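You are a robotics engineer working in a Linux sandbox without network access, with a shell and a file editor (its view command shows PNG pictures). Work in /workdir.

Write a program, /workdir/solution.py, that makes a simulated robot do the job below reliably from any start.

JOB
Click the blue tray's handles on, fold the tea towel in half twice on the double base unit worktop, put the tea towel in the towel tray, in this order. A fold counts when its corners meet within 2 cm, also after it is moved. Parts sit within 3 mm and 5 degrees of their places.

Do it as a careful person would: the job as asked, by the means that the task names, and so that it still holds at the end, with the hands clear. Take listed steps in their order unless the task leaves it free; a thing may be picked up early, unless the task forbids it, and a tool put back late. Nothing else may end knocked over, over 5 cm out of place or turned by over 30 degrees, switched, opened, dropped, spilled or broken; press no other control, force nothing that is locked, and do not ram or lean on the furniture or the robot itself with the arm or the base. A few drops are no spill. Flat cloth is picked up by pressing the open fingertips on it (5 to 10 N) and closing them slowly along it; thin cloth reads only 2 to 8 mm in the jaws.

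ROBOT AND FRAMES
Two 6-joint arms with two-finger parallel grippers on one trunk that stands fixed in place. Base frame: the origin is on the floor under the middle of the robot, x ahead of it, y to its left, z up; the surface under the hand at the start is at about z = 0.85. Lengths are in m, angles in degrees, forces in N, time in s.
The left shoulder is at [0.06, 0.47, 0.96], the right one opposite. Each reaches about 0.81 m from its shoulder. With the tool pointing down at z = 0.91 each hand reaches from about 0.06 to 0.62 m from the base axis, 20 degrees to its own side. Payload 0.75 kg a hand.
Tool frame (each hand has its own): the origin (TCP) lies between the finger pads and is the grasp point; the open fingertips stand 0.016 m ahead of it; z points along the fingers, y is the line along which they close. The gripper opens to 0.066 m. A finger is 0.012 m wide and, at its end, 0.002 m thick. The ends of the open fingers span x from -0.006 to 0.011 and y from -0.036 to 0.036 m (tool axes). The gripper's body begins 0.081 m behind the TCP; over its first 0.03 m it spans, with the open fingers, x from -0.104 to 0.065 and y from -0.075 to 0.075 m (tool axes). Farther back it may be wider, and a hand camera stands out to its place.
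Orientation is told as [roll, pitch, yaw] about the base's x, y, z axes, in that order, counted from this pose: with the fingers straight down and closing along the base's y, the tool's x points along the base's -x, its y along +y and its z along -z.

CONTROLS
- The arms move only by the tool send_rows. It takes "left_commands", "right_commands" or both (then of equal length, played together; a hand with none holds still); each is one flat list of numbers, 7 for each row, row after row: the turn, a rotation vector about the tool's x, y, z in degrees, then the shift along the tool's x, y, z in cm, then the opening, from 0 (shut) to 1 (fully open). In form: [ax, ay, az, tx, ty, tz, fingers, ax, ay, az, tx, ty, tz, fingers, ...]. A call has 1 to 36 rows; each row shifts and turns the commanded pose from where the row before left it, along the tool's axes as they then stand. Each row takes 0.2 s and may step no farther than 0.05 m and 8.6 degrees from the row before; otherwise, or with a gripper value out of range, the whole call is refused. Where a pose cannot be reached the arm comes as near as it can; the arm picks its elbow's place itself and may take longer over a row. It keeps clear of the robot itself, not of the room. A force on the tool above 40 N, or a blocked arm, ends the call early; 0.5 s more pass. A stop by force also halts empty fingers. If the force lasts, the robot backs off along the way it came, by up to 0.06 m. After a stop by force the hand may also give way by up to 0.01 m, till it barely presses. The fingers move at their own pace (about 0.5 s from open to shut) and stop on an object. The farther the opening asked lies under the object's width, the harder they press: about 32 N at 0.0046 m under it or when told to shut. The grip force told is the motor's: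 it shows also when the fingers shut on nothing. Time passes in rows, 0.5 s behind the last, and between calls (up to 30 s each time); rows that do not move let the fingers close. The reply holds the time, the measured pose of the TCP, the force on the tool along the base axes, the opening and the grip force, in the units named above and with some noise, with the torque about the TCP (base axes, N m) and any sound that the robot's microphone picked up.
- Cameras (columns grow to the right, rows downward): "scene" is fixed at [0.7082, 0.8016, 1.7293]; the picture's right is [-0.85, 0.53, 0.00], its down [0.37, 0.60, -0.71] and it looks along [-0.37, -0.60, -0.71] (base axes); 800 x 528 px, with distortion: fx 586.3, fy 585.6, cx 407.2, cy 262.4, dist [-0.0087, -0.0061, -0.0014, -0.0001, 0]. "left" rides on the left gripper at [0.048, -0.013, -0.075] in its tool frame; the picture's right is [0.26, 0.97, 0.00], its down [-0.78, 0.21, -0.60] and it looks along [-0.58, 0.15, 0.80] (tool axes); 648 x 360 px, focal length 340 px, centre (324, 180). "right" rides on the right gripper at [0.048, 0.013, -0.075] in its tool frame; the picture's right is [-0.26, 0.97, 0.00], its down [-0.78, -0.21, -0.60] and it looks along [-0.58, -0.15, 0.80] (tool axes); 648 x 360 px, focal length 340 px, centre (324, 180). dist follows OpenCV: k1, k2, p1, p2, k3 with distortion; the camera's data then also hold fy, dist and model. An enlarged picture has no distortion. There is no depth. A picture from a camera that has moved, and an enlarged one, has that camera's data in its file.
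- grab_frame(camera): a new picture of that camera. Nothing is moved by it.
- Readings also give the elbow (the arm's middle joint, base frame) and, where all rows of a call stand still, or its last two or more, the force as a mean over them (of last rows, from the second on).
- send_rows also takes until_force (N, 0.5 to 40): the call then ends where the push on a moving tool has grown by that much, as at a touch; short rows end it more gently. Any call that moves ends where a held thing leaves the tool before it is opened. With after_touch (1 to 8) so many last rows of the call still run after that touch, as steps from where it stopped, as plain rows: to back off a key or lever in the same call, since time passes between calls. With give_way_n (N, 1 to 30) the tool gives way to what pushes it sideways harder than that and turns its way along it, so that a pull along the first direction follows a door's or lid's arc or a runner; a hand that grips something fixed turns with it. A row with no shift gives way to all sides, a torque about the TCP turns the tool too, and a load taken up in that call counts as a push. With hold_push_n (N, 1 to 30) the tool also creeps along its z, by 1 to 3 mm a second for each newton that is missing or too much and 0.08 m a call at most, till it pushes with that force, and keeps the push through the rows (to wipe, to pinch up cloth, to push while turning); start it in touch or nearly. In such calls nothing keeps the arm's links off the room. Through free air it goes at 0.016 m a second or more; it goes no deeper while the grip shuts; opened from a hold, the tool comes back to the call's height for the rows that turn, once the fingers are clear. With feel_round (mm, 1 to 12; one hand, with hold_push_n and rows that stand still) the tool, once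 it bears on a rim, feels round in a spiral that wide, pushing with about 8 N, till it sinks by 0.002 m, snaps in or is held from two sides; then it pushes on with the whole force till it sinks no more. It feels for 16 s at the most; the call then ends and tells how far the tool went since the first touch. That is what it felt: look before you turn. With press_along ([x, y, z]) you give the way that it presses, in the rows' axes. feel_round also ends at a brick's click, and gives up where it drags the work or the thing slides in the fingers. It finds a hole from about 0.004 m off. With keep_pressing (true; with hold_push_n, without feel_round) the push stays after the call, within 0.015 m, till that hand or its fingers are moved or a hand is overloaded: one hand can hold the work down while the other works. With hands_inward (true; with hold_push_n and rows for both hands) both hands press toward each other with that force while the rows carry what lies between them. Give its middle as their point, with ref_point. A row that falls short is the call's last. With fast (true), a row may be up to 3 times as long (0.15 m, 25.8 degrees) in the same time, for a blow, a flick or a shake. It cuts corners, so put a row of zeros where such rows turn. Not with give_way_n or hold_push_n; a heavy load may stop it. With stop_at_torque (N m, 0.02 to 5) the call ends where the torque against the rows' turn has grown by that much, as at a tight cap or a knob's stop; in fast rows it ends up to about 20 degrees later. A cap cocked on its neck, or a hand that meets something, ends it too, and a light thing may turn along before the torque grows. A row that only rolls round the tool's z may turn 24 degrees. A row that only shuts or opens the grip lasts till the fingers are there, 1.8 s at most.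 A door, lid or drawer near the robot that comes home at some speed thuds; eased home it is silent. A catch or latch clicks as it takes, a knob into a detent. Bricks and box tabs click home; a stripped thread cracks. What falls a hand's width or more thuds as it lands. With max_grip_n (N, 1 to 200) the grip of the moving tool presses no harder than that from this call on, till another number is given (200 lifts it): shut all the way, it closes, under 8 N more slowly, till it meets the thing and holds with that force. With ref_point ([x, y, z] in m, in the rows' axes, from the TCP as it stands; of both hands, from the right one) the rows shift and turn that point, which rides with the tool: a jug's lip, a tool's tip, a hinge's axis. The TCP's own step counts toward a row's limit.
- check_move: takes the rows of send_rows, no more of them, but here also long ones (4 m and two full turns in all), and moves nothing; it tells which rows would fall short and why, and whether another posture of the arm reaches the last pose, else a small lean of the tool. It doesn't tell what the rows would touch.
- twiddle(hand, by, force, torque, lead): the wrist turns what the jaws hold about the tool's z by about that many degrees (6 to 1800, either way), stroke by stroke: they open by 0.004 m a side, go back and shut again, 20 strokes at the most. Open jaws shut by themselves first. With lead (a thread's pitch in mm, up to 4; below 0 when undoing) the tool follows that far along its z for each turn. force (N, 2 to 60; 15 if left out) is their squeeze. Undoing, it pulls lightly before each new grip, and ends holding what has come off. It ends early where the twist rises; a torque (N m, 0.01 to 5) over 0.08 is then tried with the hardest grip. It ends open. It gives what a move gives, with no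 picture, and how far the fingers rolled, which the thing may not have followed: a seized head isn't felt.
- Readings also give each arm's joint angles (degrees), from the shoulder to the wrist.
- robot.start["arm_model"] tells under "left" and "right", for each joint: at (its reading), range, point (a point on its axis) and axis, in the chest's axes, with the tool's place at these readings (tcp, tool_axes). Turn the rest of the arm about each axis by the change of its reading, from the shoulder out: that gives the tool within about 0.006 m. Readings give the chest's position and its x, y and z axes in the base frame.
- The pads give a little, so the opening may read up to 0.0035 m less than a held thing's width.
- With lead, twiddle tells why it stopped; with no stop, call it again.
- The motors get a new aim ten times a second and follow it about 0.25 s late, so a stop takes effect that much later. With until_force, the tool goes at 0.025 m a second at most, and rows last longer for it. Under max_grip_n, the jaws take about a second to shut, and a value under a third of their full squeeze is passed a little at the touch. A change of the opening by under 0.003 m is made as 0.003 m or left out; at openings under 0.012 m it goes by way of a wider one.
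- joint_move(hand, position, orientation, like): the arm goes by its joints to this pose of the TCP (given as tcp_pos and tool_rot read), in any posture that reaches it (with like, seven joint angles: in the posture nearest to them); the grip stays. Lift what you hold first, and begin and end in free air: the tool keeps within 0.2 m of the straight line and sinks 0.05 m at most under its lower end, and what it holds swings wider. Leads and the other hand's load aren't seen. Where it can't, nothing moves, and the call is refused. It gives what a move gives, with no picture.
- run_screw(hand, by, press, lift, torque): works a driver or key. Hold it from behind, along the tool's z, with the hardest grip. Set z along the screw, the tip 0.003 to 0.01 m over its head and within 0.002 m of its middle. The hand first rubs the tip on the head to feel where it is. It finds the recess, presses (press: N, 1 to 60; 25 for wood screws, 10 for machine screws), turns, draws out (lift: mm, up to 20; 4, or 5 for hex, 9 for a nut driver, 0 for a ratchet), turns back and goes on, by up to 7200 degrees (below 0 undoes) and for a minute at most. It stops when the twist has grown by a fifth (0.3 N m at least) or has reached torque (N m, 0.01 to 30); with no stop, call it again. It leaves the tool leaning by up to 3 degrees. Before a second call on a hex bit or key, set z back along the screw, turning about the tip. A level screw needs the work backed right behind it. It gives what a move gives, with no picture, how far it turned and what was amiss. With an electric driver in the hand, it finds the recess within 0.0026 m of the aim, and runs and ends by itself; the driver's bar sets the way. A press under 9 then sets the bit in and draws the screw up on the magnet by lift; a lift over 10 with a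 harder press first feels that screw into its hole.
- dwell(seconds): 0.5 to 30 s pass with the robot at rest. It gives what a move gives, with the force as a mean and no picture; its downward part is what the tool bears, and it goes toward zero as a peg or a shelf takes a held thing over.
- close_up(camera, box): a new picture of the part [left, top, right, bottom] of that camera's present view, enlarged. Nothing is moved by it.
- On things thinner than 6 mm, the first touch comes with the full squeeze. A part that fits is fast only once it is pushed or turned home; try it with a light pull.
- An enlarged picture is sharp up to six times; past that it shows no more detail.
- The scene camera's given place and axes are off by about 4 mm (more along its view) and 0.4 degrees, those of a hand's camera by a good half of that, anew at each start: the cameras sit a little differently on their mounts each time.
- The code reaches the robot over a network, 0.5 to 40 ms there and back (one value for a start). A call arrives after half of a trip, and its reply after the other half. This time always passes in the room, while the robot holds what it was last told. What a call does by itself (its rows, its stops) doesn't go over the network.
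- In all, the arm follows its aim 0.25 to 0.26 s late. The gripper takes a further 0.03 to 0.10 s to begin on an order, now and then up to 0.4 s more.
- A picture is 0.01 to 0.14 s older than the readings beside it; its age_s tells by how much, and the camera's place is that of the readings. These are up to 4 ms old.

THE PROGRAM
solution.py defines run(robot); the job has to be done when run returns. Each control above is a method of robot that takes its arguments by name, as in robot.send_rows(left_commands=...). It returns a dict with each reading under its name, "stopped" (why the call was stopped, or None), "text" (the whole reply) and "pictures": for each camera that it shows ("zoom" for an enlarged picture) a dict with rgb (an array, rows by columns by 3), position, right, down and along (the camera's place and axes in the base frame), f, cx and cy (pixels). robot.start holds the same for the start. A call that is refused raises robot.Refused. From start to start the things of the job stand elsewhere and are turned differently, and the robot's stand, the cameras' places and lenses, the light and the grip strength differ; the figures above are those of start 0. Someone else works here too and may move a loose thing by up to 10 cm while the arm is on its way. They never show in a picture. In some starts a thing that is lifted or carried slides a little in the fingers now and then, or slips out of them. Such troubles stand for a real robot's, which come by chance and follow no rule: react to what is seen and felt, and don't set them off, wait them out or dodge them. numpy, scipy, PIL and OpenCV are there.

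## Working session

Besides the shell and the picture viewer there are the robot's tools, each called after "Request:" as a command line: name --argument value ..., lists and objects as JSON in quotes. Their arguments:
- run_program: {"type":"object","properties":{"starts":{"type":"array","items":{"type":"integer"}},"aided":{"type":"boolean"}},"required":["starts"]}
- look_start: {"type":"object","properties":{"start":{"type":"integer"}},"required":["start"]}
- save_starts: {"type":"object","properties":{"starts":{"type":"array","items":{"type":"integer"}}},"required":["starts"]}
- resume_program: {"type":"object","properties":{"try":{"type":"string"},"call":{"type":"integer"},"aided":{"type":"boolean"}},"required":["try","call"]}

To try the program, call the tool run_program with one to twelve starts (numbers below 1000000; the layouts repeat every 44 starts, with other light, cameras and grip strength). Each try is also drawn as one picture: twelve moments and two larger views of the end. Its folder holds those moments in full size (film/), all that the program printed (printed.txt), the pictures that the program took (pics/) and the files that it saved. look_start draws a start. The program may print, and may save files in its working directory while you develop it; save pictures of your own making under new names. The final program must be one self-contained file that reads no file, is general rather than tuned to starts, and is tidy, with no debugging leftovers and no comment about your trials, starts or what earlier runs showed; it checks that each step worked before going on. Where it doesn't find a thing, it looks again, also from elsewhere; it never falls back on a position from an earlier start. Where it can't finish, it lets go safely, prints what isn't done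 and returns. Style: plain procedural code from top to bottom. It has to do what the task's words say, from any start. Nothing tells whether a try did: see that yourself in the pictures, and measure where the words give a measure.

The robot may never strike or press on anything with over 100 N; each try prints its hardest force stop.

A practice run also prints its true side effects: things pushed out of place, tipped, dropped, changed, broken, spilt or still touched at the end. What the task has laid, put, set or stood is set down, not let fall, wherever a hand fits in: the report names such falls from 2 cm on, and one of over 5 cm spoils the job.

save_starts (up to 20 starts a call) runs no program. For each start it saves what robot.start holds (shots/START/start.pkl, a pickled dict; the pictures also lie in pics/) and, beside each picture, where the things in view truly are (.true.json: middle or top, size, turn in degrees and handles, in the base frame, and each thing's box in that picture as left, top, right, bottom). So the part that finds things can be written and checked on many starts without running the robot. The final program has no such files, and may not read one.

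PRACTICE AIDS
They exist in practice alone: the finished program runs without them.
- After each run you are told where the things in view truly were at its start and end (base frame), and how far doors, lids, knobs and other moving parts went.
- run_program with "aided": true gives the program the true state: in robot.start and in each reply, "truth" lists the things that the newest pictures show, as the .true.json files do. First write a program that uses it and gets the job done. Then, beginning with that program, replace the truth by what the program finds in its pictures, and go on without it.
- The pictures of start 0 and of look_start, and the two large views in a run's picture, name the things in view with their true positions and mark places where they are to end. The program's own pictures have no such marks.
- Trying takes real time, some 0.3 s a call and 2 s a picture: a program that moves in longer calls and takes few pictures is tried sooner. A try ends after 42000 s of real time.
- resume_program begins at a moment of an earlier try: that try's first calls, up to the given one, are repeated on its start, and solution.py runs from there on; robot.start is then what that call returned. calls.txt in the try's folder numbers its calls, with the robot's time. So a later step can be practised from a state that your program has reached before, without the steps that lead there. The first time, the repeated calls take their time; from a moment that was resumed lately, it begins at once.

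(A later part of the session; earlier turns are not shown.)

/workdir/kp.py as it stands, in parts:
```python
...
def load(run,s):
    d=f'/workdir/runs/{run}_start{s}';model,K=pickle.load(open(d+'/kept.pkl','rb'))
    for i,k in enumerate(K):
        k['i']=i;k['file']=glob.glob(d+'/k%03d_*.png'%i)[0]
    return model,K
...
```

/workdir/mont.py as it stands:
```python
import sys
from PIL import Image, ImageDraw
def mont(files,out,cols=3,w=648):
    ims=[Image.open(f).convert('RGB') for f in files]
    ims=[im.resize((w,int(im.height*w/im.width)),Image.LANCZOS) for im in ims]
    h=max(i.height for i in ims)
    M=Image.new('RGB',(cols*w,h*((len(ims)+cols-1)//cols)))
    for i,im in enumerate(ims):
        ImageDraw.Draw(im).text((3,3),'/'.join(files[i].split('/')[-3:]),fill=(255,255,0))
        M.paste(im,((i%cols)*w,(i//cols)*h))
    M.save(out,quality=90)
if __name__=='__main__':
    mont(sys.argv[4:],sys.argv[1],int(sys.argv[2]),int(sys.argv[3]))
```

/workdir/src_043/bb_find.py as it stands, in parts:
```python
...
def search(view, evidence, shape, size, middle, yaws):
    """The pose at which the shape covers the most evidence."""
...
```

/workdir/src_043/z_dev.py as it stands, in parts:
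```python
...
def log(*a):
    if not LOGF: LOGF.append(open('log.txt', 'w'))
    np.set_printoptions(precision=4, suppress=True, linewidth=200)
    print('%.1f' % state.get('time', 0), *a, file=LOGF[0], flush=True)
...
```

```bash
cd /workdir; grep -hE "LAID|END" runs/044_*/log.txt runs/042_*/log.txt | sed 's/\[\[.*\]\]//' | paste - - ; grep -E "tray|TRAY|HANG|STOP" runs/044_start3002/log.txt | cut -c1-200; cat src/bb_find.py | sed -n 1,257p
```

```text
274.0 LAID max 34  [-2, 8, 20]	282.7 END max 24  [89, -73, 8] pale -0.92
264.1 LAID max 21  [9, 11, 25]	272.2 END max 18  [86, -81, 8] pale -0.73
287.8 LAID max 25  [7, 9, 26]	296.0 END max 16  [87, -80, 8] pale -0.96
283.4 LAID max 23  [-2, 6, 19]	291.9 END max 16  [89, -71, 9] pale -0.76
285.7 LAID max 23  [-2, 11, 21]	293.6 END max 16  [89, -66, 8] pale -0.76
275.7 LAID max 25  [2, 8, 19]	283.8 END max 17  [84, -70, 8] pale -0.83
261.1 LAID max 18  [-1, 8, 20]	269.6 END max 21  [88, -77, 8] pale -0.75
274.2 LAID max 20  [2, 11, 25]	282.1 END max 20  [89, -76, 9] pale -0.79
265.8 LAID max 21  [3, 8, 23]	274.8 END max 15  [86, -77, 8] pale -0.81
263.5 LAID max 29  [6, 10, 26]	272.9 END max 17  [92, -82, 8] pale -0.95
282.1 LAID max 21  [0, 13, 24]	290.7 END max 17  [90, -68, 8] pale -0.76
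267.1 LAID max 19  [3, 12, 26]	275.0 END max 18  [91, -77, 9] pale -0.73
260.6 LAID max 23  [2, 5, 23]	269.0 END max 16  [87, -81, 9] pale -0.95
278.8 LAID max 27  [6, 7, 26]	286.7 END max 16  [87, -82, 8] pale -0.94
277.0 LAID max 18  [8, 9, 24]	285.3 END max 17  [87, -80, 9] pale -0.74
309.5 LAID max 20  [-9, 4, 26]	317.7 END max 15  [85, -78, 8] pale -0.78
298.5 LAID max 27  [7, 9, 27]	306.5 END max 14  [89, -85, 8] pale -0.89
285.1 LAID max 25  [-8, 3, 18]	293.4 END max 16  [-84, 70, 9] pale -0.73
285.9 LAID max 21  [-7, 9, 23]	293.9 END max 18  [84, -77, 9] pale -0.75
272.9 LAID max 23  [8, 4, 22]	280.8 END max 16  [85, -84, 10] pale -0.80
45.1    tray 0.97
45.1 TRAY ([420, -307, 850], np.float64(89.3)) [408, -338, 854] [([0.419, -0.266, 0.876], -91.0, 0), ([0.41, -0.211, 0.877], -95.0, 0), ([0.409, -0.301, 0.877], -87.0, 0)]
70.7    tray 0.86
70.7 TRAY ([420, -307, 850], np.float64(89.4)) [409, -246, 854] [([0.419, -0.266, 0.876], -91.0, 0), ([0.41, -0.211, 0.877], -95.0, 0), ([0.418, -0.394, 0.913], -91.0, 0)]
98.8    tray 0.84
222.1    tray 0.86
261.9 HANG max 23 [[-2,-6,-1],[0,2,0],[-2,-7,8],[3,10,-7]] tabs [-23, -17, -29, -6] w 0.0035
266.7    tray 0.9
266.7    tray moved [0, 0, 0]


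# ---------------------------------------------------------------- finding things
# A thing's shape is a list of convex parts, each given by its corners; its origin is the middle of its foot.

def block(xs, ys, zs):
    return np.array([[x, y, z] for x in xs for y in ys for z in zs])


def tray_shape():
    corners = [[i * (0.1062 + 0.0115 * np.cos(t)), j * (0.0935 + 0.0115 * np.sin(t)), z]
               for i in (1, -1) for j in (1, -1) for t in np.linspace(0, np.pi / 2, 4) for z in (0.001, 0.0396)]
    ledge = block([0.1157, 0.1377], [-0.03, 0.03], [0.0285, LEDGE])
    tongue = np.vstack([block([0.1252, 0.1308], [-0.02, 0.02], [LEDGE, 0.049]), block([0.1267, 0.1293], [-0.0185, 0.0185], [TONGUE_TOP])])
    return [np.array(corners)] + [part * [side, 1, 1] for side in (1, -1) for part in (ledge, tongue)]


def handle_shape():
    bend = [(0.0117 + 0.0093 * np.cos(t), 0.0329 + 0.0093 * np.sin(t), t) for t in np.linspace(0, np.pi / 2, 3)]
    half = [(0.021, 0.016, 0)] + bend
    t = np.linspace(0, 2 * np.pi, 12, endpoint=False)
    rings = [[0, y, z] + 0.0046 * np.c_[np.sin(t), np.cos(t) * np.cos(a), np.cos(t) * np.sin(a)]
             for y, z, a in half + [(-y, z, np.pi - a) for y, z, a in half[::-1]]]
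    return [block([-0.01, 0.01], [-0.0265, 0.0265], [0, 0.016])] + [np.vstack(pair) for pair in zip(rings, rings[1:])]


def stripe_pieces():
    pieces = []
    for u0, u1, v0, v1 in STRIPES:
        u, v = (np.linspace(a, b, 11 if b - a == 1 else 2) for a, b in ((u0, u1), (v0, v1)))
        pieces += [cloth(*np.meshgrid(u[i:i + 2], v[j:j + 2])).reshape(4, 2) for i in range(len(u) - 1) for j in range(len(v) - 1)]
    return pieces


FLOOR, LEDGE, TONGUE_TOP, TONGUE_OUT = 0.004, 0.04, 0.052, 0.128
TRAY, HANDLE = tray_shape(), handle_shape()
CELL = 0.002
FINGER_ROW = 85


def shadow(points, place):
    """The spots of the worktop that the points hide from a camera at the place."""
    return place[:2] + (points - place)[:, :2] * (place[2] - TOP) / np.maximum(place[2] - points[:, 2:], 0.005)


def placed(shape, frame):
    return [frame[0] + part @ frame[1].T for part in shape]


def from_above(view, values, middle, radius):
    """The picture's values on a grid of the worktop: rows go along x, columns along y."""
    steps = np.arange(-round(radius / CELL), round(radius / CELL) + 1) * CELL
    pixels = project(view[0], flat(middle) + np.stack(np.meshgrid(steps, steps, [0], indexing='ij'), -1)[:, :, 0], view[1])
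    return cv2.remap(np.float32(values), np.float32(pixels), None, cv2.INTER_LINEAR)


def drawn(view, parts, middle, radius):
    """The cells of such a grid that the parts cover."""
    half = round(radius / CELL)
    cover = np.zeros((2 * half + 1,) * 2, np.float32)
    for part in parts:
        cells = (shadow(part, view[1][0]) - middle[:2])[:, ::-1] / CELL + half
        cv2.fillConvexPoly(cover, cv2.convexHull(np.int32(cells * 16)), 1, shift=4)
    return cover


def search(view, evidence, shape, size, middle, yaws):
    """The pose at which the shape covers the most evidence."""
    found = []
    for yaw in yaws:
        cover = drawn(view, placed(shape, (middle, turn(UP, yaw))), middle, size)
        score = cv2.filter2D(evidence, -1, cover, borderType=cv2.BORDER_CONSTANT)
        cell = np.array(np.unravel_index(score.argmax(), score.shape))
        found.append((score.max(), (middle + np.r_[cell - len(score) // 2, 0] * CELL, turn(UP, yaw))))
    return max(found, key=lambda one: one[0])[1]


def outline(shape, frame, place, step):
    """Points of the shape's outline as seen from the place, and the way that it runs at each, in the shape's axes."""
    hulls, points, runs, owners = [], [], [], []
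    for owner, part in enumerate(shape):
        spots = np.float32(shadow(frame[0] + part @ frame[1].T, place))
        order = cv2.convexHull(spots, returnPoints=False)[:, 0]
        hulls.append(spots[order])
        for a, b in zip(part[order], np.roll(part[order], -1, 0)):
            count = round(np.linalg.norm(b - a) / step)
            points += [a + (b - a) * (i + 0.5) / count for i in range(count)]
            runs += [b - a] * count
            owners += [owner] * count
    points, runs = np.array(points), np.array(runs)
    spots, free = shadow(frame[0] + points @ frame[1].T, place), np.ones(len(points), bool)
    for owner, hull in enumerate(hulls):
        side, off = np.roll(hull, -1, 0) - hull, spots[:, None] - hull
        free &= ((side[:, 0] * off[..., 1] - side[:, 1] * off[..., 0]).min(1) <= 0) | (np.array(owners) == owner)
    return points[free], runs[free]


def evened(picture):
    """The picture's colours, scaled so that the deep blue in it is of a set lightness."""
    rgb = cv2.GaussianBlur(np.float32(picture['rgb']), (0, 0), 0.7)
    deep = rgb[..., 2][rgb[..., 2] > 2 * rgb[..., 0] + 12]
    return rgb * 130 / np.median(deep) if len(deep) > 500 else rgb


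def borders(rgb, pixels, normals, reach, blue_inside):
    """How far along each outward normal the nearest border between deep blue and grey lies, or nan."""
    steps = np.arange(-reach - 3, reach + 3.1, 0.5)
    lines = cv2.remap(rgb, np.float32(pixels[:, None] + steps[:, None] * normals[:, None]), None, cv2.INTER_LINEAR, borderMode=cv2.BORDER_REPLICATE)
    blue = (lines[..., 2] - lines[..., 0]) / (lines[..., 2] + lines[..., 0] + 25)
    inner, outer = np.s_[:, :-12], np.s_[:, 12:]
    deep, grey = (inner, outer) if blue_inside else (outer, inner)
    change = np.linalg.norm(lines[:, 2:] - lines[:, :-2], axis=2)
    before, here, after = change[:, 4:-6], change[:, 5:-5], change[:, 6:-4]
    no_finger = (lines.max(2)[grey] > 45) | (pixels[:, 1:] < FINGER_ROW)
    fits = (blue[deep] > 0.25) & (blue[deep] - blue[grey] > 0.14) & no_finger & (here >= before) & (here > after) & (here > 5)
    merit = fits * np.sqrt(here) * np.exp(-0.5 * (steps[6:-6] / reach) ** 2)
    offsets = steps[6:-6] + 0.25 * (before - after) / np.minimum(before - 2 * here + after, -1e-6)
    return np.where(fits.any(1), offsets[np.arange(len(pixels)), merit.argmax(1)], np.nan)


def fit_outline(view, shape, frame, spread, pivot=np.zeros(3)):
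    """Shift and turn the frame about its pivot, by about the spread, till the shape's outline fits the picture.

    Gives the frame and the share of the outline in view that fits."""
    picture, camera = view
    rgb = evened(picture)
    scale = picture['f'] / np.linalg.norm(frame[0] + frame[1] @ pivot - camera[0])

    def moved(change):
        R = Rot.from_rotvec(change[3:] * spread[3:]).as_matrix()
        return within(frame, (change[:3] * spread[:3] + pivot - R @ pivot, R))

    def seen(points, change):
        return project(picture, placed([points], moved(change))[0], camera)

    change = np.zeros(6)
    for reach in np.geomspace(max(4, 2.5 * spread[:3].max() * scale), 3, 6).round():
        points, runs = outline(shape, moved(change), camera[0], 0.003 if shape is TRAY else 0.0015)
        pixels = seen(points, change)
        inside = ((pixels > 4) & (pixels < np.array(rgb.shape[1::-1]) - 5)).all(1)
        if shape is TRAY:
            inside &= points[:, 2] > 0.025  # lower down, the steel mirrors the blue
        if inside.sum() < 15:
            return frame, 0.
        points, pixels = points[inside], pixels[inside]
        normals = (seen(points + 0.01 * runs[inside], change) - pixels)[:, ::-1] * [-1, 1]
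        normals /= np.linalg.norm(normals, axis=1, keepdims=True) + 1e-12
        offsets = borders(rgb, pixels, normals, reach, shape is TRAY)
        found = np.isfinite(offsets)

        def off(change):
            return (((seen(points, change) - pixels) * normals).sum(1) - offsets)[found]

        def misfit(change):
            miss = off(change) / max(0.7, reach / 5)
            return np.r_[np.sign(miss) * np.sqrt(np.log1p(miss ** 2) * 0.5), change]

        change = least_squares(misfit, change, max_nfev=15).x
    share = np.sum(np.abs(off(change)) < (3 if shape is TRAY else 1.5)) / len(points)
    dev_outline(view, shape, moved(change), (pixels + offsets[:, None] * normals)[found], share)  #DEV
    return moved(change), share


def spread_of(shift, spin, height=1e-6, tilt=1e-4):
    return np.r_[shift, shift, height, np.radians([tilt, tilt, spin])]


def blue_or_grey(view, middle, radius):
    """From above: 1 where the picture is deep blue, -1 where it is grey, 0 where it is too dark to tell."""
    blue, light = colours(view[0])
    return from_above(view, np.clip((blue - 0.24) / 0.08, -1, 1) * (light > 25), middle, radius)


def spot_layer(view, layer, focus, shown):
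    """A rough place for the shown part of the layer, searched for in a wide ring about its last place."""
    blue, light = colours(view[0])
    middle = on(layer, focus)
    stripes = from_above(view, np.clip(blue, 0, 0.3) * (light > 30), middle, 0.42)
    stripes = cv2.morphologyEx(stripes, cv2.MORPH_TOPHAT, np.ones((9, 9)))
    shape = [on(layer, piece) - middle for piece in stripe_pieces() if shown(piece).all()]
    found = search(view, stripes - cv2.GaussianBlur(stripes, (0, 0), 6), shape, 0.25, middle, range(-45, 46, 3))
    return within(found, (layer[0] - middle, layer[1]))


def find_layer(robot, layer, focus, shown, radius):
    """The layer as it lies now and the view that shows it, or two Nones.

    It is looked for where it is expected, then all around, then with the hand cameras."""
    middle, best = on(layer, focus), (0.6, None, None)
    for look in ('here', 'around') + HANDS:
        guess = layer
        if look != 'here':
            view = scene_view(robot, middle, 0.42) if look == 'around' else view_from_above(robot, look, middle)
            guess = spot_layer(view, layer, focus, shown)
        if look in HANDS:
            park(robot)
        else:
            view = scene_view(robot, on(guess, focus), radius)
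        seen, share = locate(view, guess, focus, shown, 0.01, 5)
        log('   find', look, round(share, 2), mm(on(seen, focus) - middle))  #DEV
        if np.linalg.norm(on(seen, focus) - on(guess, focus)) < 0.02:
            best = max(best, (share, seen, view), key=lambda fit: fit[0])
        if best[0] > (0.72 if look == 'here' else 0.65):
            break
    return best[1:]


def still_there(robot, layer, focus, shown):
    seen, share = locate(scene_view(robot, on(layer, focus), 0.25), layer, focus, shown, 0.004, 1.5)
    log('   still', round(share, 2), mm(on(seen, focus) - on(layer, focus)))  #DEV
    return share > 0.5 and np.linalg.norm(on(seen, focus) - on(layer, focus)) < 0.008


def tray_in(robot, last, view=None):
    """The tray as this view or else the scene camera shows it, and the view; or two Nones. In doubt, it is where it was last seen."""
    def merit(fit):
        tray, share = fit
        blue = blue_or_grey(view, tray[0], 0.2)[drawn(view, placed(TRAY, tray), tray[0], 0.2) > 0].mean()
        return share + blue + (0.15 if last and np.linalg.norm(tray[0] - last[0]) < 0.006 else 0)

    middle, radius = np.array([0.42, -0.3, TOP]), 0.38
    wide = view or scene_view(robot, middle, radius)
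    place, axes = search(wide, np.maximum(blue_or_grey(wide, middle, radius), -0.3), TRAY, 0.22, middle, range(0, 180, 4))
    view = view or scene_view(robot, place, 0.2)
    guesses = [(place + shift * unit(place - view[1][0]), turn(UP, spin) @ axes) for spin in (0, 90) for shift in (0, 0.015, 0.03)]
    tray, share = max((fit_outline(view, TRAY, guess, spread_of(0.006, 3)) for guess in guesses + ([last] if last else [])), key=merit)
    log('   tray', round(share, 2))  #DEV
    return (tray, view) if share > 0.4 else (None, None)


def find_tray(robot, last=None):
    tray, view = tray_in(robot, last)
    for y in (-0.25, -0.45):
        if tray is None:
            tray, view = tray_in(robot, last, view_from_above(robot, 'right', np.array([0.44, y, TOP])))
    return tray, view


def seats(tray):
    return [within(tray, (np.array([side * TONGUE_OUT, 0, LEDGE]), np.eye(3))) for side in (1, -1)]


def loose_handle(view, tray):
    """A handle that stands in the tray, or None."""
    def cover(shape, frame):
        return drawn(view, placed(shape, frame), tray[0], 0.22)

    inside = cover([block([-0.112, 0.112], [-0.099, 0.099], [LEDGE])], tray) > sum(cover(HANDLE, seat) for seat in seats(tray))
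    light = from_above(view, evened(view[0]).max(2), tray[0], 0.22) > 85
    evidence = np.float32(np.where(inside, np.minimum(-blue_or_grey(view, tray[0], 0.22), light), -0.5))
    for _ in range(3):
        handle, share = fit_outline(view, HANDLE, search(view, evidence, HANDLE, 0.08, tray[0] + FLOOR * UP, range(0, 180, 6)), spread_of(0.003, 5))
        log('   handle', round(share, 2))  #DEV
        if share > 0.45:
            return handle
        evidence[cover(HANDLE, handle) > 0] = -1
    return None
```

```bash
cd /workdir; ls runs/044_start3002/ | grep -E "^o" | tr '\n' ' '; cat > t_tray3.py <<'E'
import sys,glob,pickle,re,json,numpy as np
for d in sorted(sum([glob.glob('runs/%s_*'%a) for a in sys.argv[1:]],[])):
    m,K=pickle.load(open(d+'/kept.pkl','rb'));L=open(d+'/log.txt').read()
    k=[k for k in K if k['tag']=='end'][-1]
    t=[t for t in k['truth'] if t['name']=='towel tray'][0];c=np.array([t for t in k['truth'] if t['name']=='tea towel'][0]['own_corners']).mean(0)
    e=np.array(json.loads(re.search(r'END max \d+ \[\[.*?\]\] (\[.*?\])',L)[1]))
    a=np.radians(t['turn'] if 'turn' in t else t['yaw']);R=np.array([[np.cos(a),np.sin(a)],[-np.sin(a),np.cos(a)]])
    v=R@(c[:2]-t['centre'][:2])*1000
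    if v@e[:2]<0: v=-v
    print(d[5:],(e[:2]-v).round(),re.findall(r'tray (\d\.\d+)',L))
E
python - <<'E'
import pickle
m,K=pickle.load(open('/workdir/runs/044_start3002/kept.pkl','rb'))
print([t for t in K[-1]['truth'] if t['name']=='towel tray'])
E
python t_tray3.py 040 041 042 044
```

```text
o019_tray_1.jpg o019_tray_2.jpg o019_tray_3.jpg o019_tray_4.jpg o019_tray_5.jpg o019_tray_6.jpg o019_tray_7.jpg o020_handle_8.jpg o021_held_9.jpg o022_tongue_10.jpg o022_tongue_11.jpg o023_over_12.jpg o023_over_13.jpg o025_tray_14.jpg o025_tray_15.jpg o025_tray_16.jpg o025_tray_17.jpg o025_tray_18.jpg o025_tray_19.jpg o025_tray_20.jpg o025_tray_21.jpg o026_handle_22.jpg o027_held_23.jpg o028_tongue_24.jpg o028_tongue_25.jpg o029_over_26.jpg o029_over_27.jpg o032_over_28.jpg o032_over_29.jpg o032_over_30.jpg o032_over_31.jpg o032_over_32.jpg o032_over_33.jpg o057_folded_34.jpg o057_folded_35.jpg o057_folded_36.jpg o057_folded_37.jpg o057_folded_38.jpg o057_folded_39.jpg o057_folded_40.jpg o065_tray3_41.jpg o065_tray3_42.jpg o065_tray3_43.jpg o065_tray3_44.jpg o065_tray3_45.jpg o065_tray3_46.jpg o065_tray3_47.jpg [{'name': 'towel tray', 'centre': [0.42, -0.265, 0.876], 'size': [0.276, 0.21, 0.052], 'yaw': -91.0, 'tilt': 0, 'foot_top_z': [0.85, 0.902]}]
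040_start2024 [-2.  4.] ['0.94', '0.76', '0.76', '0.76', '0.76']
040_start2027 [ 4. -2.] ['1.0', '0.84', '0.83', '0.84', '0.83']
040_start2030 [1. 1.] ['0.91', '0.75', '0.75', '0.75', '0.56']
040_start2033 [ 6. -3.] ['1.0', '0.84', '0.83', '0.83', '0.83']
040_start2036 [ 5. -0.] ['0.7', '0.58', '0.58', '0.58', '0.47']
040_start2039 [-0.  3.] ['0.99', '0.8', '0.8', '0.8', '0.79']
040_start2042 [-0. -0.] ['0.92', '0.77', '0.76', '0.77', '0.73']
040_start2045 [-1.  0.] ['0.86', '0.73', '0.72', '0.71', '0.56']
040_start2048 [-0. -1.] ['1.0', '0.84', '0.83', '0.83', '0.61']
040_start2051 [ 9. -2.] ['0.87', '0.69', '0.7', '0.69', '0.56']
040_start2054 [-1.  1.] ['0.98', '0.8', '0.8', '0.8', '0.8']
040_start2057 [3. 1.] ['0.88', '0.75', '0.74', '0.74', '0.61']
041_start2024 [-2.  5.] ['0.94', '0.76', '0.76', '0.76', '0.75']
041_start2027 [ 3. -0.] ['1.0', '0.84', '0.84', '0.83', '0.84']
041_start2030 [0. 1.] ['0.91', '0.77', '0.75', '0.77', '0.6']
041_start2033 [ 6. -2.] ['1.0', '0.84', '0.85', '0.85', '0.83']
041_start2036 [ 4. -2.] ['0.7', '0.6', '0.59', '0.59', '0.44']
041_start2039 [1. 3.] ['0.99', '0.8', '0.8', '0.8', '0.8']
041_start2042 [-0. -0.] ['0.92', '0.77', '0.76', '0.77', '0.75']
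041_start2045 [-1.  1.] ['0.86', '0.74', '0.73', '0.72', '0.54']
041_start2048 [-2. -0.] ['1.0', '0.83', '0.83', '0.83', '0.64']
041_start2051 [10. -3.] ['0.87', '0.69', '0.68', '0.7', '0.56']
041_start2054 [-2.  0.] ['0.98', '0.8', '0.8', '0.8', '0.8']
041_start2057 [3. 0.] ['0.88', '0.75', '0.75', '0.75', '0.64']
042_start2025 [4. 4.] ['0.84', '0.72', '0.66', '0.67', '0.62']
042_start2027 [ 4. -1.] ['1.0', '0.84', '0.84', '0.84', '0.83']
042_start2030 [-0.  2.] ['0.9', '0.75', '0.77', '0.76', '0.54']
042_start2031 [ 2. -0.] ['0.85', '0.72', '0.74', '0.73', '0.59']
042_start2038 [-3.  1.] ['0.67', '0.53', '0.54', '0.52', '0.52']
042_start2039 [0. 2.] ['0.99', '0.8', '0.8', '0.8', '0.78']
042_start2040 [ 2. -4.] ['0.98', '0.86', '0.83', '0.83', '0.53']
042_start2047 [1. 0.] ['0.66', '0.69', '0.69', '0.67', '0.37']
042_start2051 [ 9. -4.] ['0.87', '0.69', '0.7', '0.7', '0.56']
042_start2059 [ 1. -1.] ['0.9', '0.76', '0.76', '0.76', '0.58']
042_start2063 [ 4. -4.] ['0.98', '0.72', '0.7', '0.7', '0.44']
042_start2065 [-0. -1.] ['0.88', '0.78', '0.77', '0.78', '0.62']
044_start2038 [-4. -0.] ['0.67', '0.52', '0.53', '0.56', '0.55']
044_start2040 [ 2. -4.] ['0.98', '0.85', '0.82', '0.82', '0.48']
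044_start2078 [0. 0.] ['1.0', '0.84', '0.83', '0.84', '0.84']
044_start2082 [3. 1.] ['0.95', '0.81', '0.73', '0.72', '0.61']
044_start2084 [5. 2.] ['0.94', '0.83', '0.7', '0.72', '0.65']
044_start3002 [17.  1.] ['0.97', '0.86', '0.84', '0.86', '0.9']
044_start3006 [ 2. -1.] ['0.88', '0.77', '0.75', '0.76', '0.59']
044_start3008 [2. 4.] ['0.92', '0.71', '0.72', '0.73', '0.58']
```

```bash
cd /workdir; sed -n 60,257p src/c_fold.py; grep -E "TONGUE|tongue|seat|SEAT|over" runs/044_start3002/log.txt | cut -c1-200 | head
```

```text
    move(robot, leg(NEAREST, 0.12), leg(NEAREST, 0.02))
    move(robot, leg(NEAREST, -0.01), leg(NEAREST + 0.008, -0.01), step=0.015)
    edge = None
    for x in np.arange(NEAREST + 0.02, 0.4, 0.012):
        move(robot, leg(x, -0.01), touching=True)
        if x - tip('right')[0] > 0.007:
            edge = tip('right')[0] + 0.0015
            break
    back = tip('right')[0] - 0.02
    move(robot, leg(back, -0.01), leg(back, 0.1), step=0.025)
    return edge


def get_bearings(robot):
    """Find the towel, calibrate the arms by it and feel for the worktop's edge. Gives the towel and the edge's x, or two Nones."""
    towel = np.array([0.45, 0.05, TOP + PLY]), np.eye(3)
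    for _ in range(3):
        towel = find_layer(robot, towel, MIDDLE, everywhere, 0.28)[0]
        if towel is None:
            break
        if 'truth' in state: DEV['offset'] = (towel[0] - true_layer(true_corners() - DEV.get('offset', 0))[0]) * [1, 1, 0]; log('offset', mm(DEV['offset']))  #DEV
        TAG[0] = 'cal'  #DEV
        edge = feel_edge(robot, towel[0][1] - 0.1) if calibrate(robot, towel) else None
        if 'truth' in state and edge: log('EDGE', mm(edge - truth('double base unit worktop')[0]['top'][0] + 0.35 - DEV['offset'][0]))  #DEV
        park(robot)
        TAG[0] = 'flat'  #DEV
        if edge is not None and still_there(robot, towel, MIDDLE, everywhere):
            return towel, edge
    return None, None


# ---------------------------------------------------------------- the tray's handles

def along(frame):
    """The heading of the tool that has its jaws across a handle or a tongue."""
    return wrap(heading(frame[1][:, 1]) - 30, 180) + 30


def aligned(frame, R):
    """The frame, turned end for end if that brings it nearer to these axes."""
    return frame[0], frame[1] if frame[1][:, 1] @ R[:, 1] > 0 else frame[1] @ turn(UP, 180)


def holds_handle():
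    return opening['right'] < 0.1 and 0.016 < width('right') < 0.023


def in_hand(view, held, shift):
    """The held handle's pose on the tool, as the view shows it where it can."""
    spread = np.r_[shift / 2, shift, shift, 8 * shift, 4 * shift, 4 * shift]
    handle, share = fit_outline(view, HANDLE, within(pose('right'), held), spread, 0.012 * UP)
    log('   held', round(share, 2), mm(relative(pose('right'), handle)[0] - held[0]), Rot.from_matrix(relative(pose('right'), handle)[1] @ held[1].T).as_rotvec(degrees=True).round(1))  #DEV
    return relative(pose('right'), handle) if share > 0.3 else held


def holding_at(place, axes, held):
    """The tool's pose that puts the held handle at the place, lined up with the axes."""
    return within(aligned((place, axes), pose('right')[1] @ held[1]), inverse(held))


def leave_handle(robot):
    here = pose('right')
    move(robot, {'right': here}, touching=True)
    jaws(robot, ['right'], 0.04)
    move(robot, {'right': (here[0] + 0.06 * UP, here[1])}, step=0.02)


def pick_handle(robot, handle):
    """Take the handle by the long sides of its block. Gives its pose on the tool and where it stood, or two Nones."""
    def leg(back, z, gap):
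        return {'right': (*at_tip(handle[0] - back * way(along(handle)) + z * UP, lean(along(handle), 0)), gap / JAW)}

    move(robot, leg(0.03, 0.14, JAW), leg(0.03, 0.075, JAW))
    TAG[0] = 'handle'; before = handle  #DEV
    handle, share = fit_outline(hand_view(robot, 'right'), HANDLE, handle, spread_of(0.008, 4, 0.002, 1))
    log('HANDLE', round(share, 2), 'vs scene', mm(handle[0] - before[0]), 'yaw %.1f' % wrap(along(handle) - along(before), 180))  #DEV
    if share < 0.6:
        return None, None
    move(robot, leg(0, 0.06, 0.042), leg(0, 0.03, 0.042), step=0.02)
    move(robot, leg(0, 0.007, 0.042), step=0.012)
    jaws(robot, ['right'], 0, 5, max_grip_n=200)
    show('gripped', ['right'])  #DEV
    place, axes = relative(pose('right'), handle)
    held = place * [1, 0, 1], aligned((place, DOWN @ turn(UP, 90)), axes)[1]
    if holds_handle():
        move(robot, shifted(['right'], 0.012 * UP), step=0.012)
    if not holds_handle():
        leave_handle(robot)
        return None, None
    TAG[0] = 'held'  #DEV
    return in_hand(hand_view(robot, 'right'), held, 0.003), handle


def set_on_tongue(robot, held, tray, outward):
    """Carry the held handle to the tongue that lies in this direction and set it on. Gives the seat and the handle's pose on the tool, or two Nones."""
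    def seat():
        return max(seats(tray), key=lambda seat: seat[0] @ outward)

    def leg(inward, back, z, force=0):
        place = seat()[0] + inward * unit(tray[0] - seat()[0]) - back * way(along(seat())) + z * UP
        return {'right': pressed('right', holding_at(place, seat()[1], held), -force * UP)}

    def height():
        return relative(seat(), within(pose('right'), held))[0][2]

    def look(shift):
        view = hand_view(robot, 'right')
        seen, share = fit_outline(view, TRAY, tray, spread_of(shift, 300 * shift, shift / 3, 100 * shift), relative(tray, seat())[0])
        log('TONGUE', round(share, 2), mm(relative(seat(), max(seats(seen), key=lambda seat: seat[0] @ outward))[0]), Rot.from_matrix(seen[1] @ tray[1].T).as_rotvec(degrees=True).round(1))  #DEV
        return seen, share, in_hand(view, held, 0.0015)

    move(robot, shifted(['right'], 0.03 * UP), step=0.02)
    for nudge in (0, 0, 0.002, -0.002):
        move(robot, leg(0.04, 0.03, 0.018), step=0.02)
        TAG[0] = 'tongue'  #DEV
        seen, share, held = look(0.005)
        if not holds_handle():
            break
        if share < 0.2:
            tray = tray_in(robot, tray)[0] or tray
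            continue
        tray = seen
        move(robot, leg(0, 0, 0.026), leg(0, 0, 0.016), step=0.015)
        TAG[0] = 'over'  #DEV
        tray, _, held = look(0.0015)
        move(robot, leg(nudge, 0, 0.024), leg(nudge, 0, 0.0145), step=0.012)
        move(robot, leg(nudge, 0, 0.005, 2), leg(0, 0, 0.002, 4), step=0.005, touching=True)
        log('   seat', np.round(1000 * relative(seat(), within(pose('right'), held))[0], 1), np.round(state['right_contact_force']).tolist())  #DEV
        if holds_handle() and height() < 0.007:
            move(robot, leg(0, 0, 0, 10), step=0.005, touching=True)
            log('   borne %.1f' % (1000 * height()))  #DEV
            if height() > -0.0045 or 'snap' in ' '.join(heard):
                return seat(), held
        move(robot, leg(0, 0, 0.024), step=0.012)
    return None, None


def press_home(robot, seat, held):
    """Press the held handle down till it snaps; if it doesn't, let it right itself and press on its block. Tells whether it snapped."""
    def snapped(goal, forces):
        for force in forces:
            move(robot, {'right': pressed('right', goal, -force * UP)}, step=0.005, touching=True)
            jaws(robot, ['right'], opening['right'] * JAW, 1)
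            log('   press', force, np.round(1000 * relative(seat, (tip('right'), np.eye(3)))[0], 1), np.round(state['right_contact_force']).tolist())  #DEV
            if 'snap' in ' '.join(heard):
                return True
        return False

    done = snapped(holding_at(*seat, held), (10, 18, 26, 33))
    if not done:
        R = lean(along(seat), 0)
        move(robot, {'right': pose('right')}, touching=True)
        jaws(robot, ['right'], 0.03)
        move(robot, {'right': at_tip(seat[0] + 0.026 * UP, R)}, step=0.012)
        jaws(robot, ['right'], 0.013)
        done = snapped(at_tip(seat[0] + 0.016 * UP, R), (8, 16, 25, 33))
    leave_handle(robot)
    return done


def find_handle(robot, last):
    """A handle that stands loose in the tray and the tray, or two Nones."""
    tray, view = find_tray(robot, last)
    handle = tray and loose_handle(view, tray)
    if tray and not handle:
        tray, view = tray_in(robot, tray, view_from_above(robot, 'right', tray[0]))
        handle = tray and loose_handle(view, tray)
    log('TRAY', tray and (mm(tray[0]), round(heading(tray[1][:, 0]), 1)), handle and mm(handle[0]), [(t['centre'], t['yaw'], t['tilt']) for t in truth('towel tray') + truth('tray handle')])  #DEV
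    return (handle, tray) if handle else (None, None)


def fit_handles(robot):
    """Click each handle onto a tongue of the tray. Gives the number that snapped on."""
    filled, snaps, tray = [], 0, None
    for _ in range(6):
        TAG[0] = 'tray'  #DEV
        handle, tray = find_handle(robot, tray)
        if handle is None:
            break
        free = [unit(seat[0] - tray[0]) for seat in seats(tray)]
        outward = max(free, key=lambda v: -v @ filled[0] if filled else v @ (handle[0] - tray[0]))
        held, stood = pick_handle(robot, handle)
        if held:
            heard.clear()
            seat, now_held = set_on_tongue(robot, held, (tray[0] + (stood[0] - handle[0]) * [1, 1, 0], tray[1]), outward)
            if seat:
                snaps += press_home(robot, seat, now_held)
                filled.append(outward)
            else:
                if holds_handle():
                    move(robot, *[{'right': holding_at(stood[0] + z * UP, stood[1], held)} for z in (0.055, 0.01, 0)], step=0.015)
                leave_handle(robot)
        park(robot)
        if len(filled) == 2:
            break
    log('SNAPS', snaps, dev_tray(robot, tray) if tray else '')  #DEV
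    return snaps
56.6 TONGUE 0.44 [3, 1, -2] [0.1 0.  0.2]
58.3 TONGUE 0.14 [0, 0, 0] [ 0.  0. -0.]
60.7    seat [0.1 1.2 1.1] [0.0, 0.0, 9.0]
82.1 TONGUE 0.4 [6, 1, -2] [-0.   0.1 -0.2]
83.8 TONGUE 0.11 [1, 0, 0] [-0.  -0.  -0.1]
86.4    seat [0.  0.7 0.7] [0.0, -1.0, 6.0]
170.7 TURNED off [[5, -16, 0], [-2, -17, 0]] true over [6, 17] z [1, -7] pairs [12, -7, 0] [11, 5, 8]
188.1 TURNED off [[2, 2, 0], [3, 2, 0]] true over [9, 20] z [1, -8] pairs [11, -7, 0] [11, 4, 9]
222.1 BROUGHT [342, -157] 133 max 18 [[6,-1,-3],[-3,1,2],[3,-6,6],[-7,6,-3]] vs truth [0, -5, -2] over [-323, -314, -320, -310]
243.6 BROUGHT [0, -2] 1 max 20 [[-4,-4,-7],[2,2,4],[-8,2,7],[9,1,-3]] vs truth [-2, -1, 1] over [27, 21, 31, 14]
```

```bash
cd /workdir; cat > t_tray4.py <<'E'
import sys,glob,pickle,re,json,numpy as np
np.set_printoptions(linewidth=220,suppress=True,precision=1)
A=r'(\[[-\d, \[\]]*\])'
R_=[]
for d in sorted(sum([glob.glob('runs/%s_*'%a) for a in sys.argv[1:]],[])):
    m,K=pickle.load(open(d+'/kept.pkl','rb'));L=open(d+'/log.txt').read()
    k=[k for k in K if k['tag']=='end'][-1]
    t=[t for t in k['truth'] if t['name']=='towel tray'][0];w=[t for t in k['truth'] if t['name']=='tea towel'][0];c=np.array(w['own_corners']).mean(0)
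    h=np.array([json.loads(x) for x in re.findall(r'HANDLE \S+ vs scene %s'%A,L)])[:,:2]
    yaw=(t['yaw']+45+90)%180-90-84
    u=np.array([np.cos(np.radians(yaw)),np.sin(np.radians(yaw))]);Rm=np.array([u,[-u[1],u[0]]])
    mid=(np.array(w['centre'][:2])-t['centre'][:2])*1000;cor=(c[:2]-t['centre'][:2])*1000
    R_.append(np.r_[Rm@h.mean(0),Rm@mid,Rm@cor])
    print(d[5:],h.tolist(),'drift',Rm@h.mean(0),'middle',Rm@mid,'corners',Rm@cor)
R_=np.array(R_);print(R_.mean(0),R_.std(0));print((R_[:,2:4]+R_[:,:2]).std(0),(R_[:,4:]+R_[:,:2]).std(0))
E
python t_tray4.py 041 042 044
```

```text
041_start2024 [[-3, -4], [-2, -3]] drift [4.3 0. ] middle [-7.9  4.1] corners [-122.4   11.2]
041_start2027 [[0, 3], [0, 2]] drift [-1.9 -1.6] middle [-0.8 -0.6] corners [-113.4    2.1]
041_start2030 [[1, 0], [1, 0]] drift [-0.6  0.8] middle [-6.2  1.7] corners [-120.1    7. ]
041_start2033 [[4, 5], [3, 4]] drift [-5.7  0.3] middle [7.2 0.2] corners [-106.8    6.1]
041_start2036 [[1, 6], [1, 5]] drift [-5.  -2.4] middle [-0.2 -1.4] corners [-112.7    4.6]
041_start2039 [[-4, 1], [-2, 1]] drift [ 1.4 -2.8] middle [2.1 7.8] corners [-112.1   10.6]
041_start2042 [[0, -1], [0, -1]] drift [0.8 0.6] middle [ 1.4 -0.3] corners [-112.4    8. ]
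041_start2045 [[0, -3], [0, -3]] drift [2.2 2. ] middle [-0.6  2.2] corners [-114.4    4.9]
041_start2048 [[-2, -2], [-3, -2]] drift [ 3.1 -0.7] middle [-4.9  6.3] corners [-118.8   10.3]
041_start2051 [[0, 7], [0, 6]] drift [-5.5 -3.5] middle [3.1 0.8] corners [-110.1   11.7]
041_start2054 [[-1, -2], [0, -1]] drift [1.5 0.6] middle [-0.1 -1.4] corners [-113.2   -0.1]
041_start2057 [[1, 1], [1, 2]] drift [-1.8 -0.3] middle [0.1 1.4] corners [-113.7   10. ]
042_start2025 [[1, -2], [1, -1]] drift [0.6 1.7] middle [-1.  3.] corners [-114.9   11.4]
042_start2027 [[-1, 2], [0, 2]] drift [-1.2 -1.7] middle [-5.6  0.5] corners [-119.4    8.1]
042_start2030 [[2, -1], [3, -1]] drift [-0.7  2.6] middle [ 0.4 -2.2] corners [-113.9   -2.7]
042_start2031 [[1, 0], [2, 1]] drift [-1.3  0.9] middle [-3.  -1.1] corners [-117.5    3.6]
042_start2038 [[2, -6], [1, -4]] drift [3.2 4.2] middle [-8.5 -3.7] corners [-121.7    6.7]
042_start2039 [[-4, 1], [-3, 0]] drift [ 2.1 -2.8] middle [-6.4  3.5] corners [-120.2   10.6]
042_start2040 [[2, 0], [3, 0]] drift [-1.3  2.1] middle [0. 0.] corners [-113.7    5.8]
042_start2047 [[-1, -1], [-1, -1]] drift [ 0.  -1.4] middle [-0.7 -2.1] corners [-114.5    8.1]
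042_start2051 [[-1, 7], [0, 5]] drift [-4.8 -3.7] middle [-0.2  5.8] corners [-113.1   13. ]
042_start2059 [[0, -1], [-1, -2]] drift [ 0.6 -1.5] middle [4.  4.6] corners [-110.4    1.6]
042_start2063 [[0, 0], [0, 0]] drift [0. 0.] middle [6.8 4.6] corners [-108.     6.4]
042_start2065 [[1, -1], [2, 0]] drift [-0.8  1.4] middle [-6.3 -1. ] corners [-118.3   10.6]
044_start2038 [[1, -6], [1, -5]] drift [3.8 4.1] middle [-4.8 -3.6] corners [-118.1   -2. ]
044_start2040 [[2, 0], [2, -1]] drift [-0.6  2. ] middle [0.7 2.7] corners [-113.9    7.1]
044_start2078 [[-1, -1], [-1, 0]] drift [ 1.  -0.4] middle [-4.7 -5.3] corners [-118.2    7.9]
044_start2082 [[1, 1], [1, 1]] drift [-1.4  0.2] middle [ 1.4 -0.2] corners [-112.6    1.9]
044_start2084 [[3, 2], [3, 2]] drift [-3.3  1.5] middle [ 7.2 -0.3] corners [-107.5   -0.2]
044_start3002 [[0, 14], [0, 11]] drift [-9.6 -8. ] middle [16.7 12.7] corners [-96.5  12.7]
044_start3006 [[2, -1], [2, -1]] drift [-0.4  2.2] middle [-1.1 -7. ] corners [-114.7    4.4]
044_start3008 [[2, -2], [2, -3]] drift [1.1 3. ] middle [-3.6  0.2] corners [-117.3    7.4]
[  -0.6   -0.    -0.5    1.  -114.2    6.5] [3.  2.5 5.1 3.9 5.  4.2]
[3.7 3. ] [3.4 3.6]
```

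```bash
cd /workdir; ls runs/043_start3000/pics/*.png | sed 's/.*\///' | tr '\n' ' '; python mont.py v/m.png 6 310 $(ls runs/043_start3000/pics/*_zoom.png)
```

```text
000_left.png 000_right.png 000_scene.png 002_zoom.png 003_zoom.png 004_zoom.png 007_left.png 008_right.png 010_left.png 011_right.png 013_left.png 014_right.png 017_left.png 018_right.png 020_left.png 021_right.png 023_left.png 024_right.png 027_left.png 028_right.png 037_zoom.png 038_zoom.png 039_zoom.png 041_right.png 047_right.png 051_right.png 053_right.png 070_zoom.png 071_zoom.png 073_right.png 079_right.png 083_right.png 085_right.png 098_zoom.png 099_zoom.png 100_zoom.png 101_zoom.png 102_zoom.png 105_zoom.png 111_zoom.png 112_zoom.png 113_zoom.png 116_zoom.png 122_zoom.png 123_zoom.png 124_zoom.png 126_left.png 127_right.png 136_zoom.png 145_zoom.png 146_zoom.png 147_zoom.png 150_left.png 153_right.png 157_zoom.png 164_zoom.png 165_zoom.png 166_zoom.png 169_zoom.png 174_zoom.png 175_zoom.png 176_zoom.png 179_left.png 182_zoom.png 188_zoom.png 189_zoom.png 190_zoom.png 192_left.png 196_left.png 197_right.png 204_zoom.png 207_zoom.png 214_zoom.png 215_zoom.png 216_zoom.png 217_zoom.png 220_zoom.png 226_zoom.png 228_zoom.png 233_zoom.png 235_right.png 244_zoom.png 245_zoom.png 253_zoom.png 
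```

View /workdir/v/m.png

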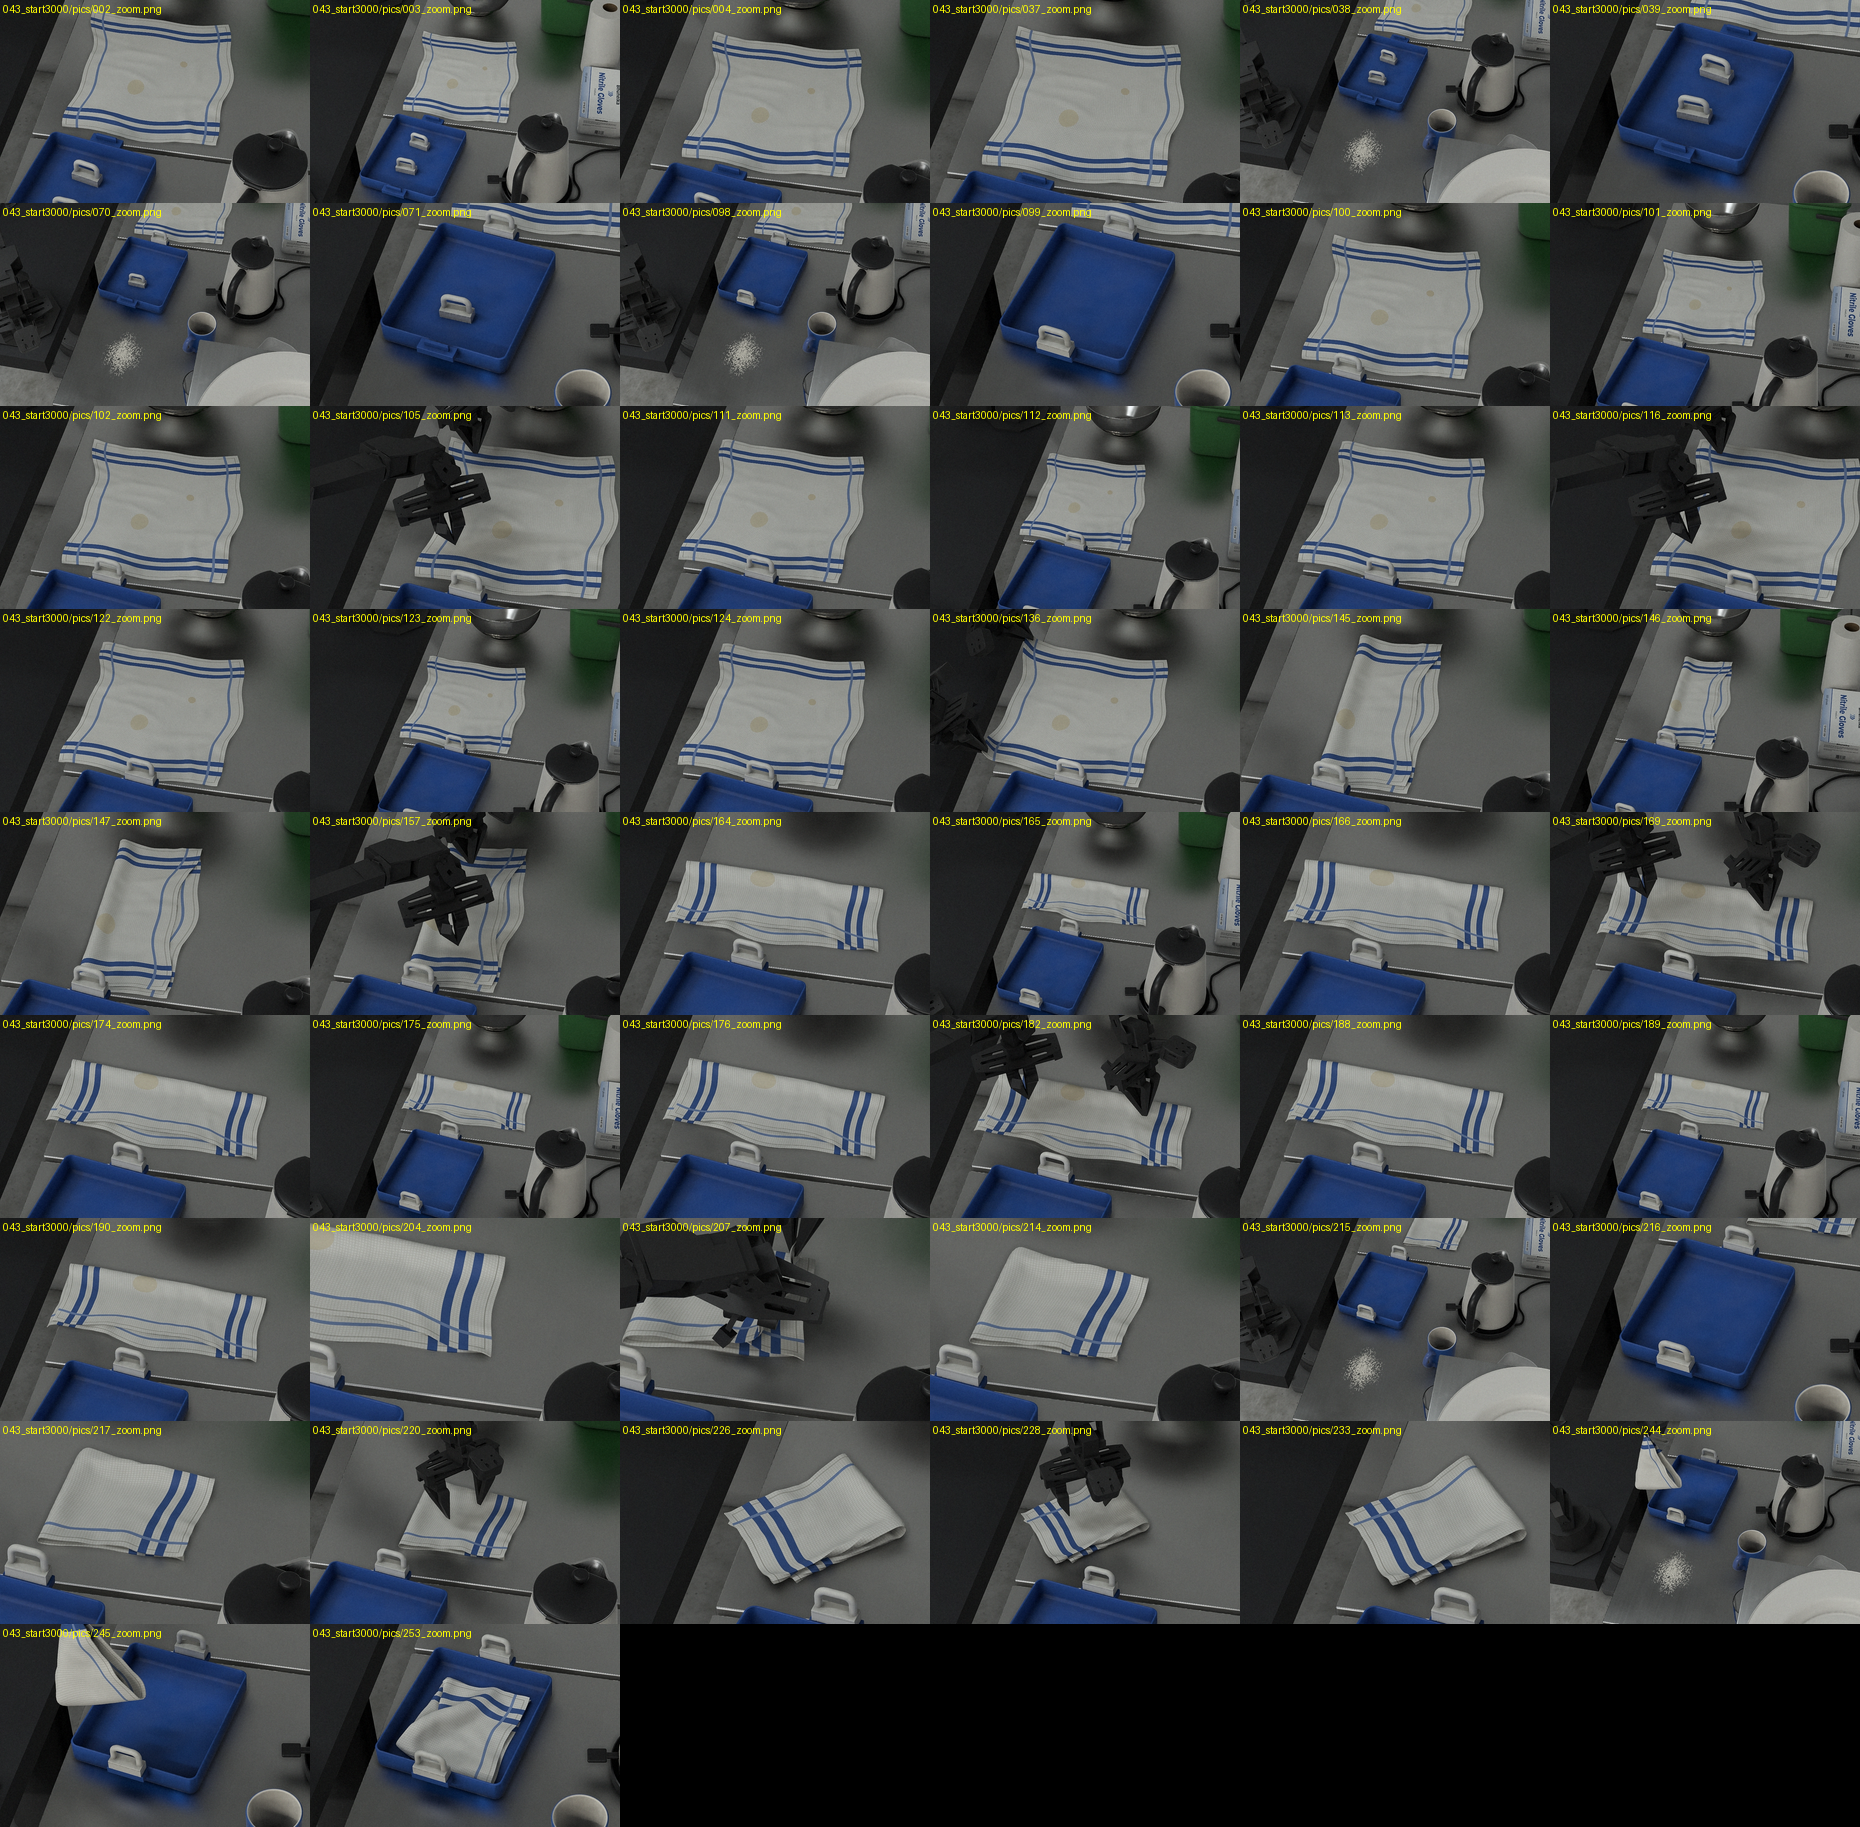

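```bash
cd /workdir; cat runs/043_start3000/pics/145_zoom.json | head -c 600; echo; cat > t_share.py <<'E'
import sys,json,glob,numpy as np,cv2
import final_043 as S
def load(f):
    j=json.load(open(f[:-4]+'.json')); j['rgb']=cv2.imread(f)[...,::-1].copy(); return j
if __name__=='__main__':
    p=load('runs/043_start3000/pics/004_zoom.png');print({k:v for k,v in p.items() if k!='rgb'},p['rgb'].shape)
E
python t_share.py; grep -h "find here\|find around\|find left\|find right" runs/04[0124]_*/log.txt | awk '{print $3, $4}' | sort | awk '{k=$1" "substr($2,1,3); c[k]++} END{for(k in c) print k, c[k]}' | sort
```

```text
{"position": [0.7217, -1.3089, 2.1681], "right": [0.985, 0.1725, 0.0], "down": [0.1207, -0.6892, -0.7145], "along": [-0.1233, 0.7038, -0.6997], "f": 2924.8, "cx": 433.8, "cy": 369.3, "age_s": 0.036}
{'position': [0.7217, -1.3089, 2.1681], 'right': [0.985, 0.1725, 0.0], 'down': [0.1207, -0.6892, -0.7145], 'along': [-0.1233, 0.7038, -0.6997], 'f': 2579.7, 'cx': 458.8, 'cy': 369.3, 'age_s': 0.038} (525, 800, 3)
around 0.7 4
around 0.8 1
around 0.9 22
around 1.0 15
here 0.2 1
here 0.3 4
here 0.4 2
here 0.5 1
here 0.6 15
here 0.7 84
here 0.8 49
here 0.9 201
here 1.0 40
```

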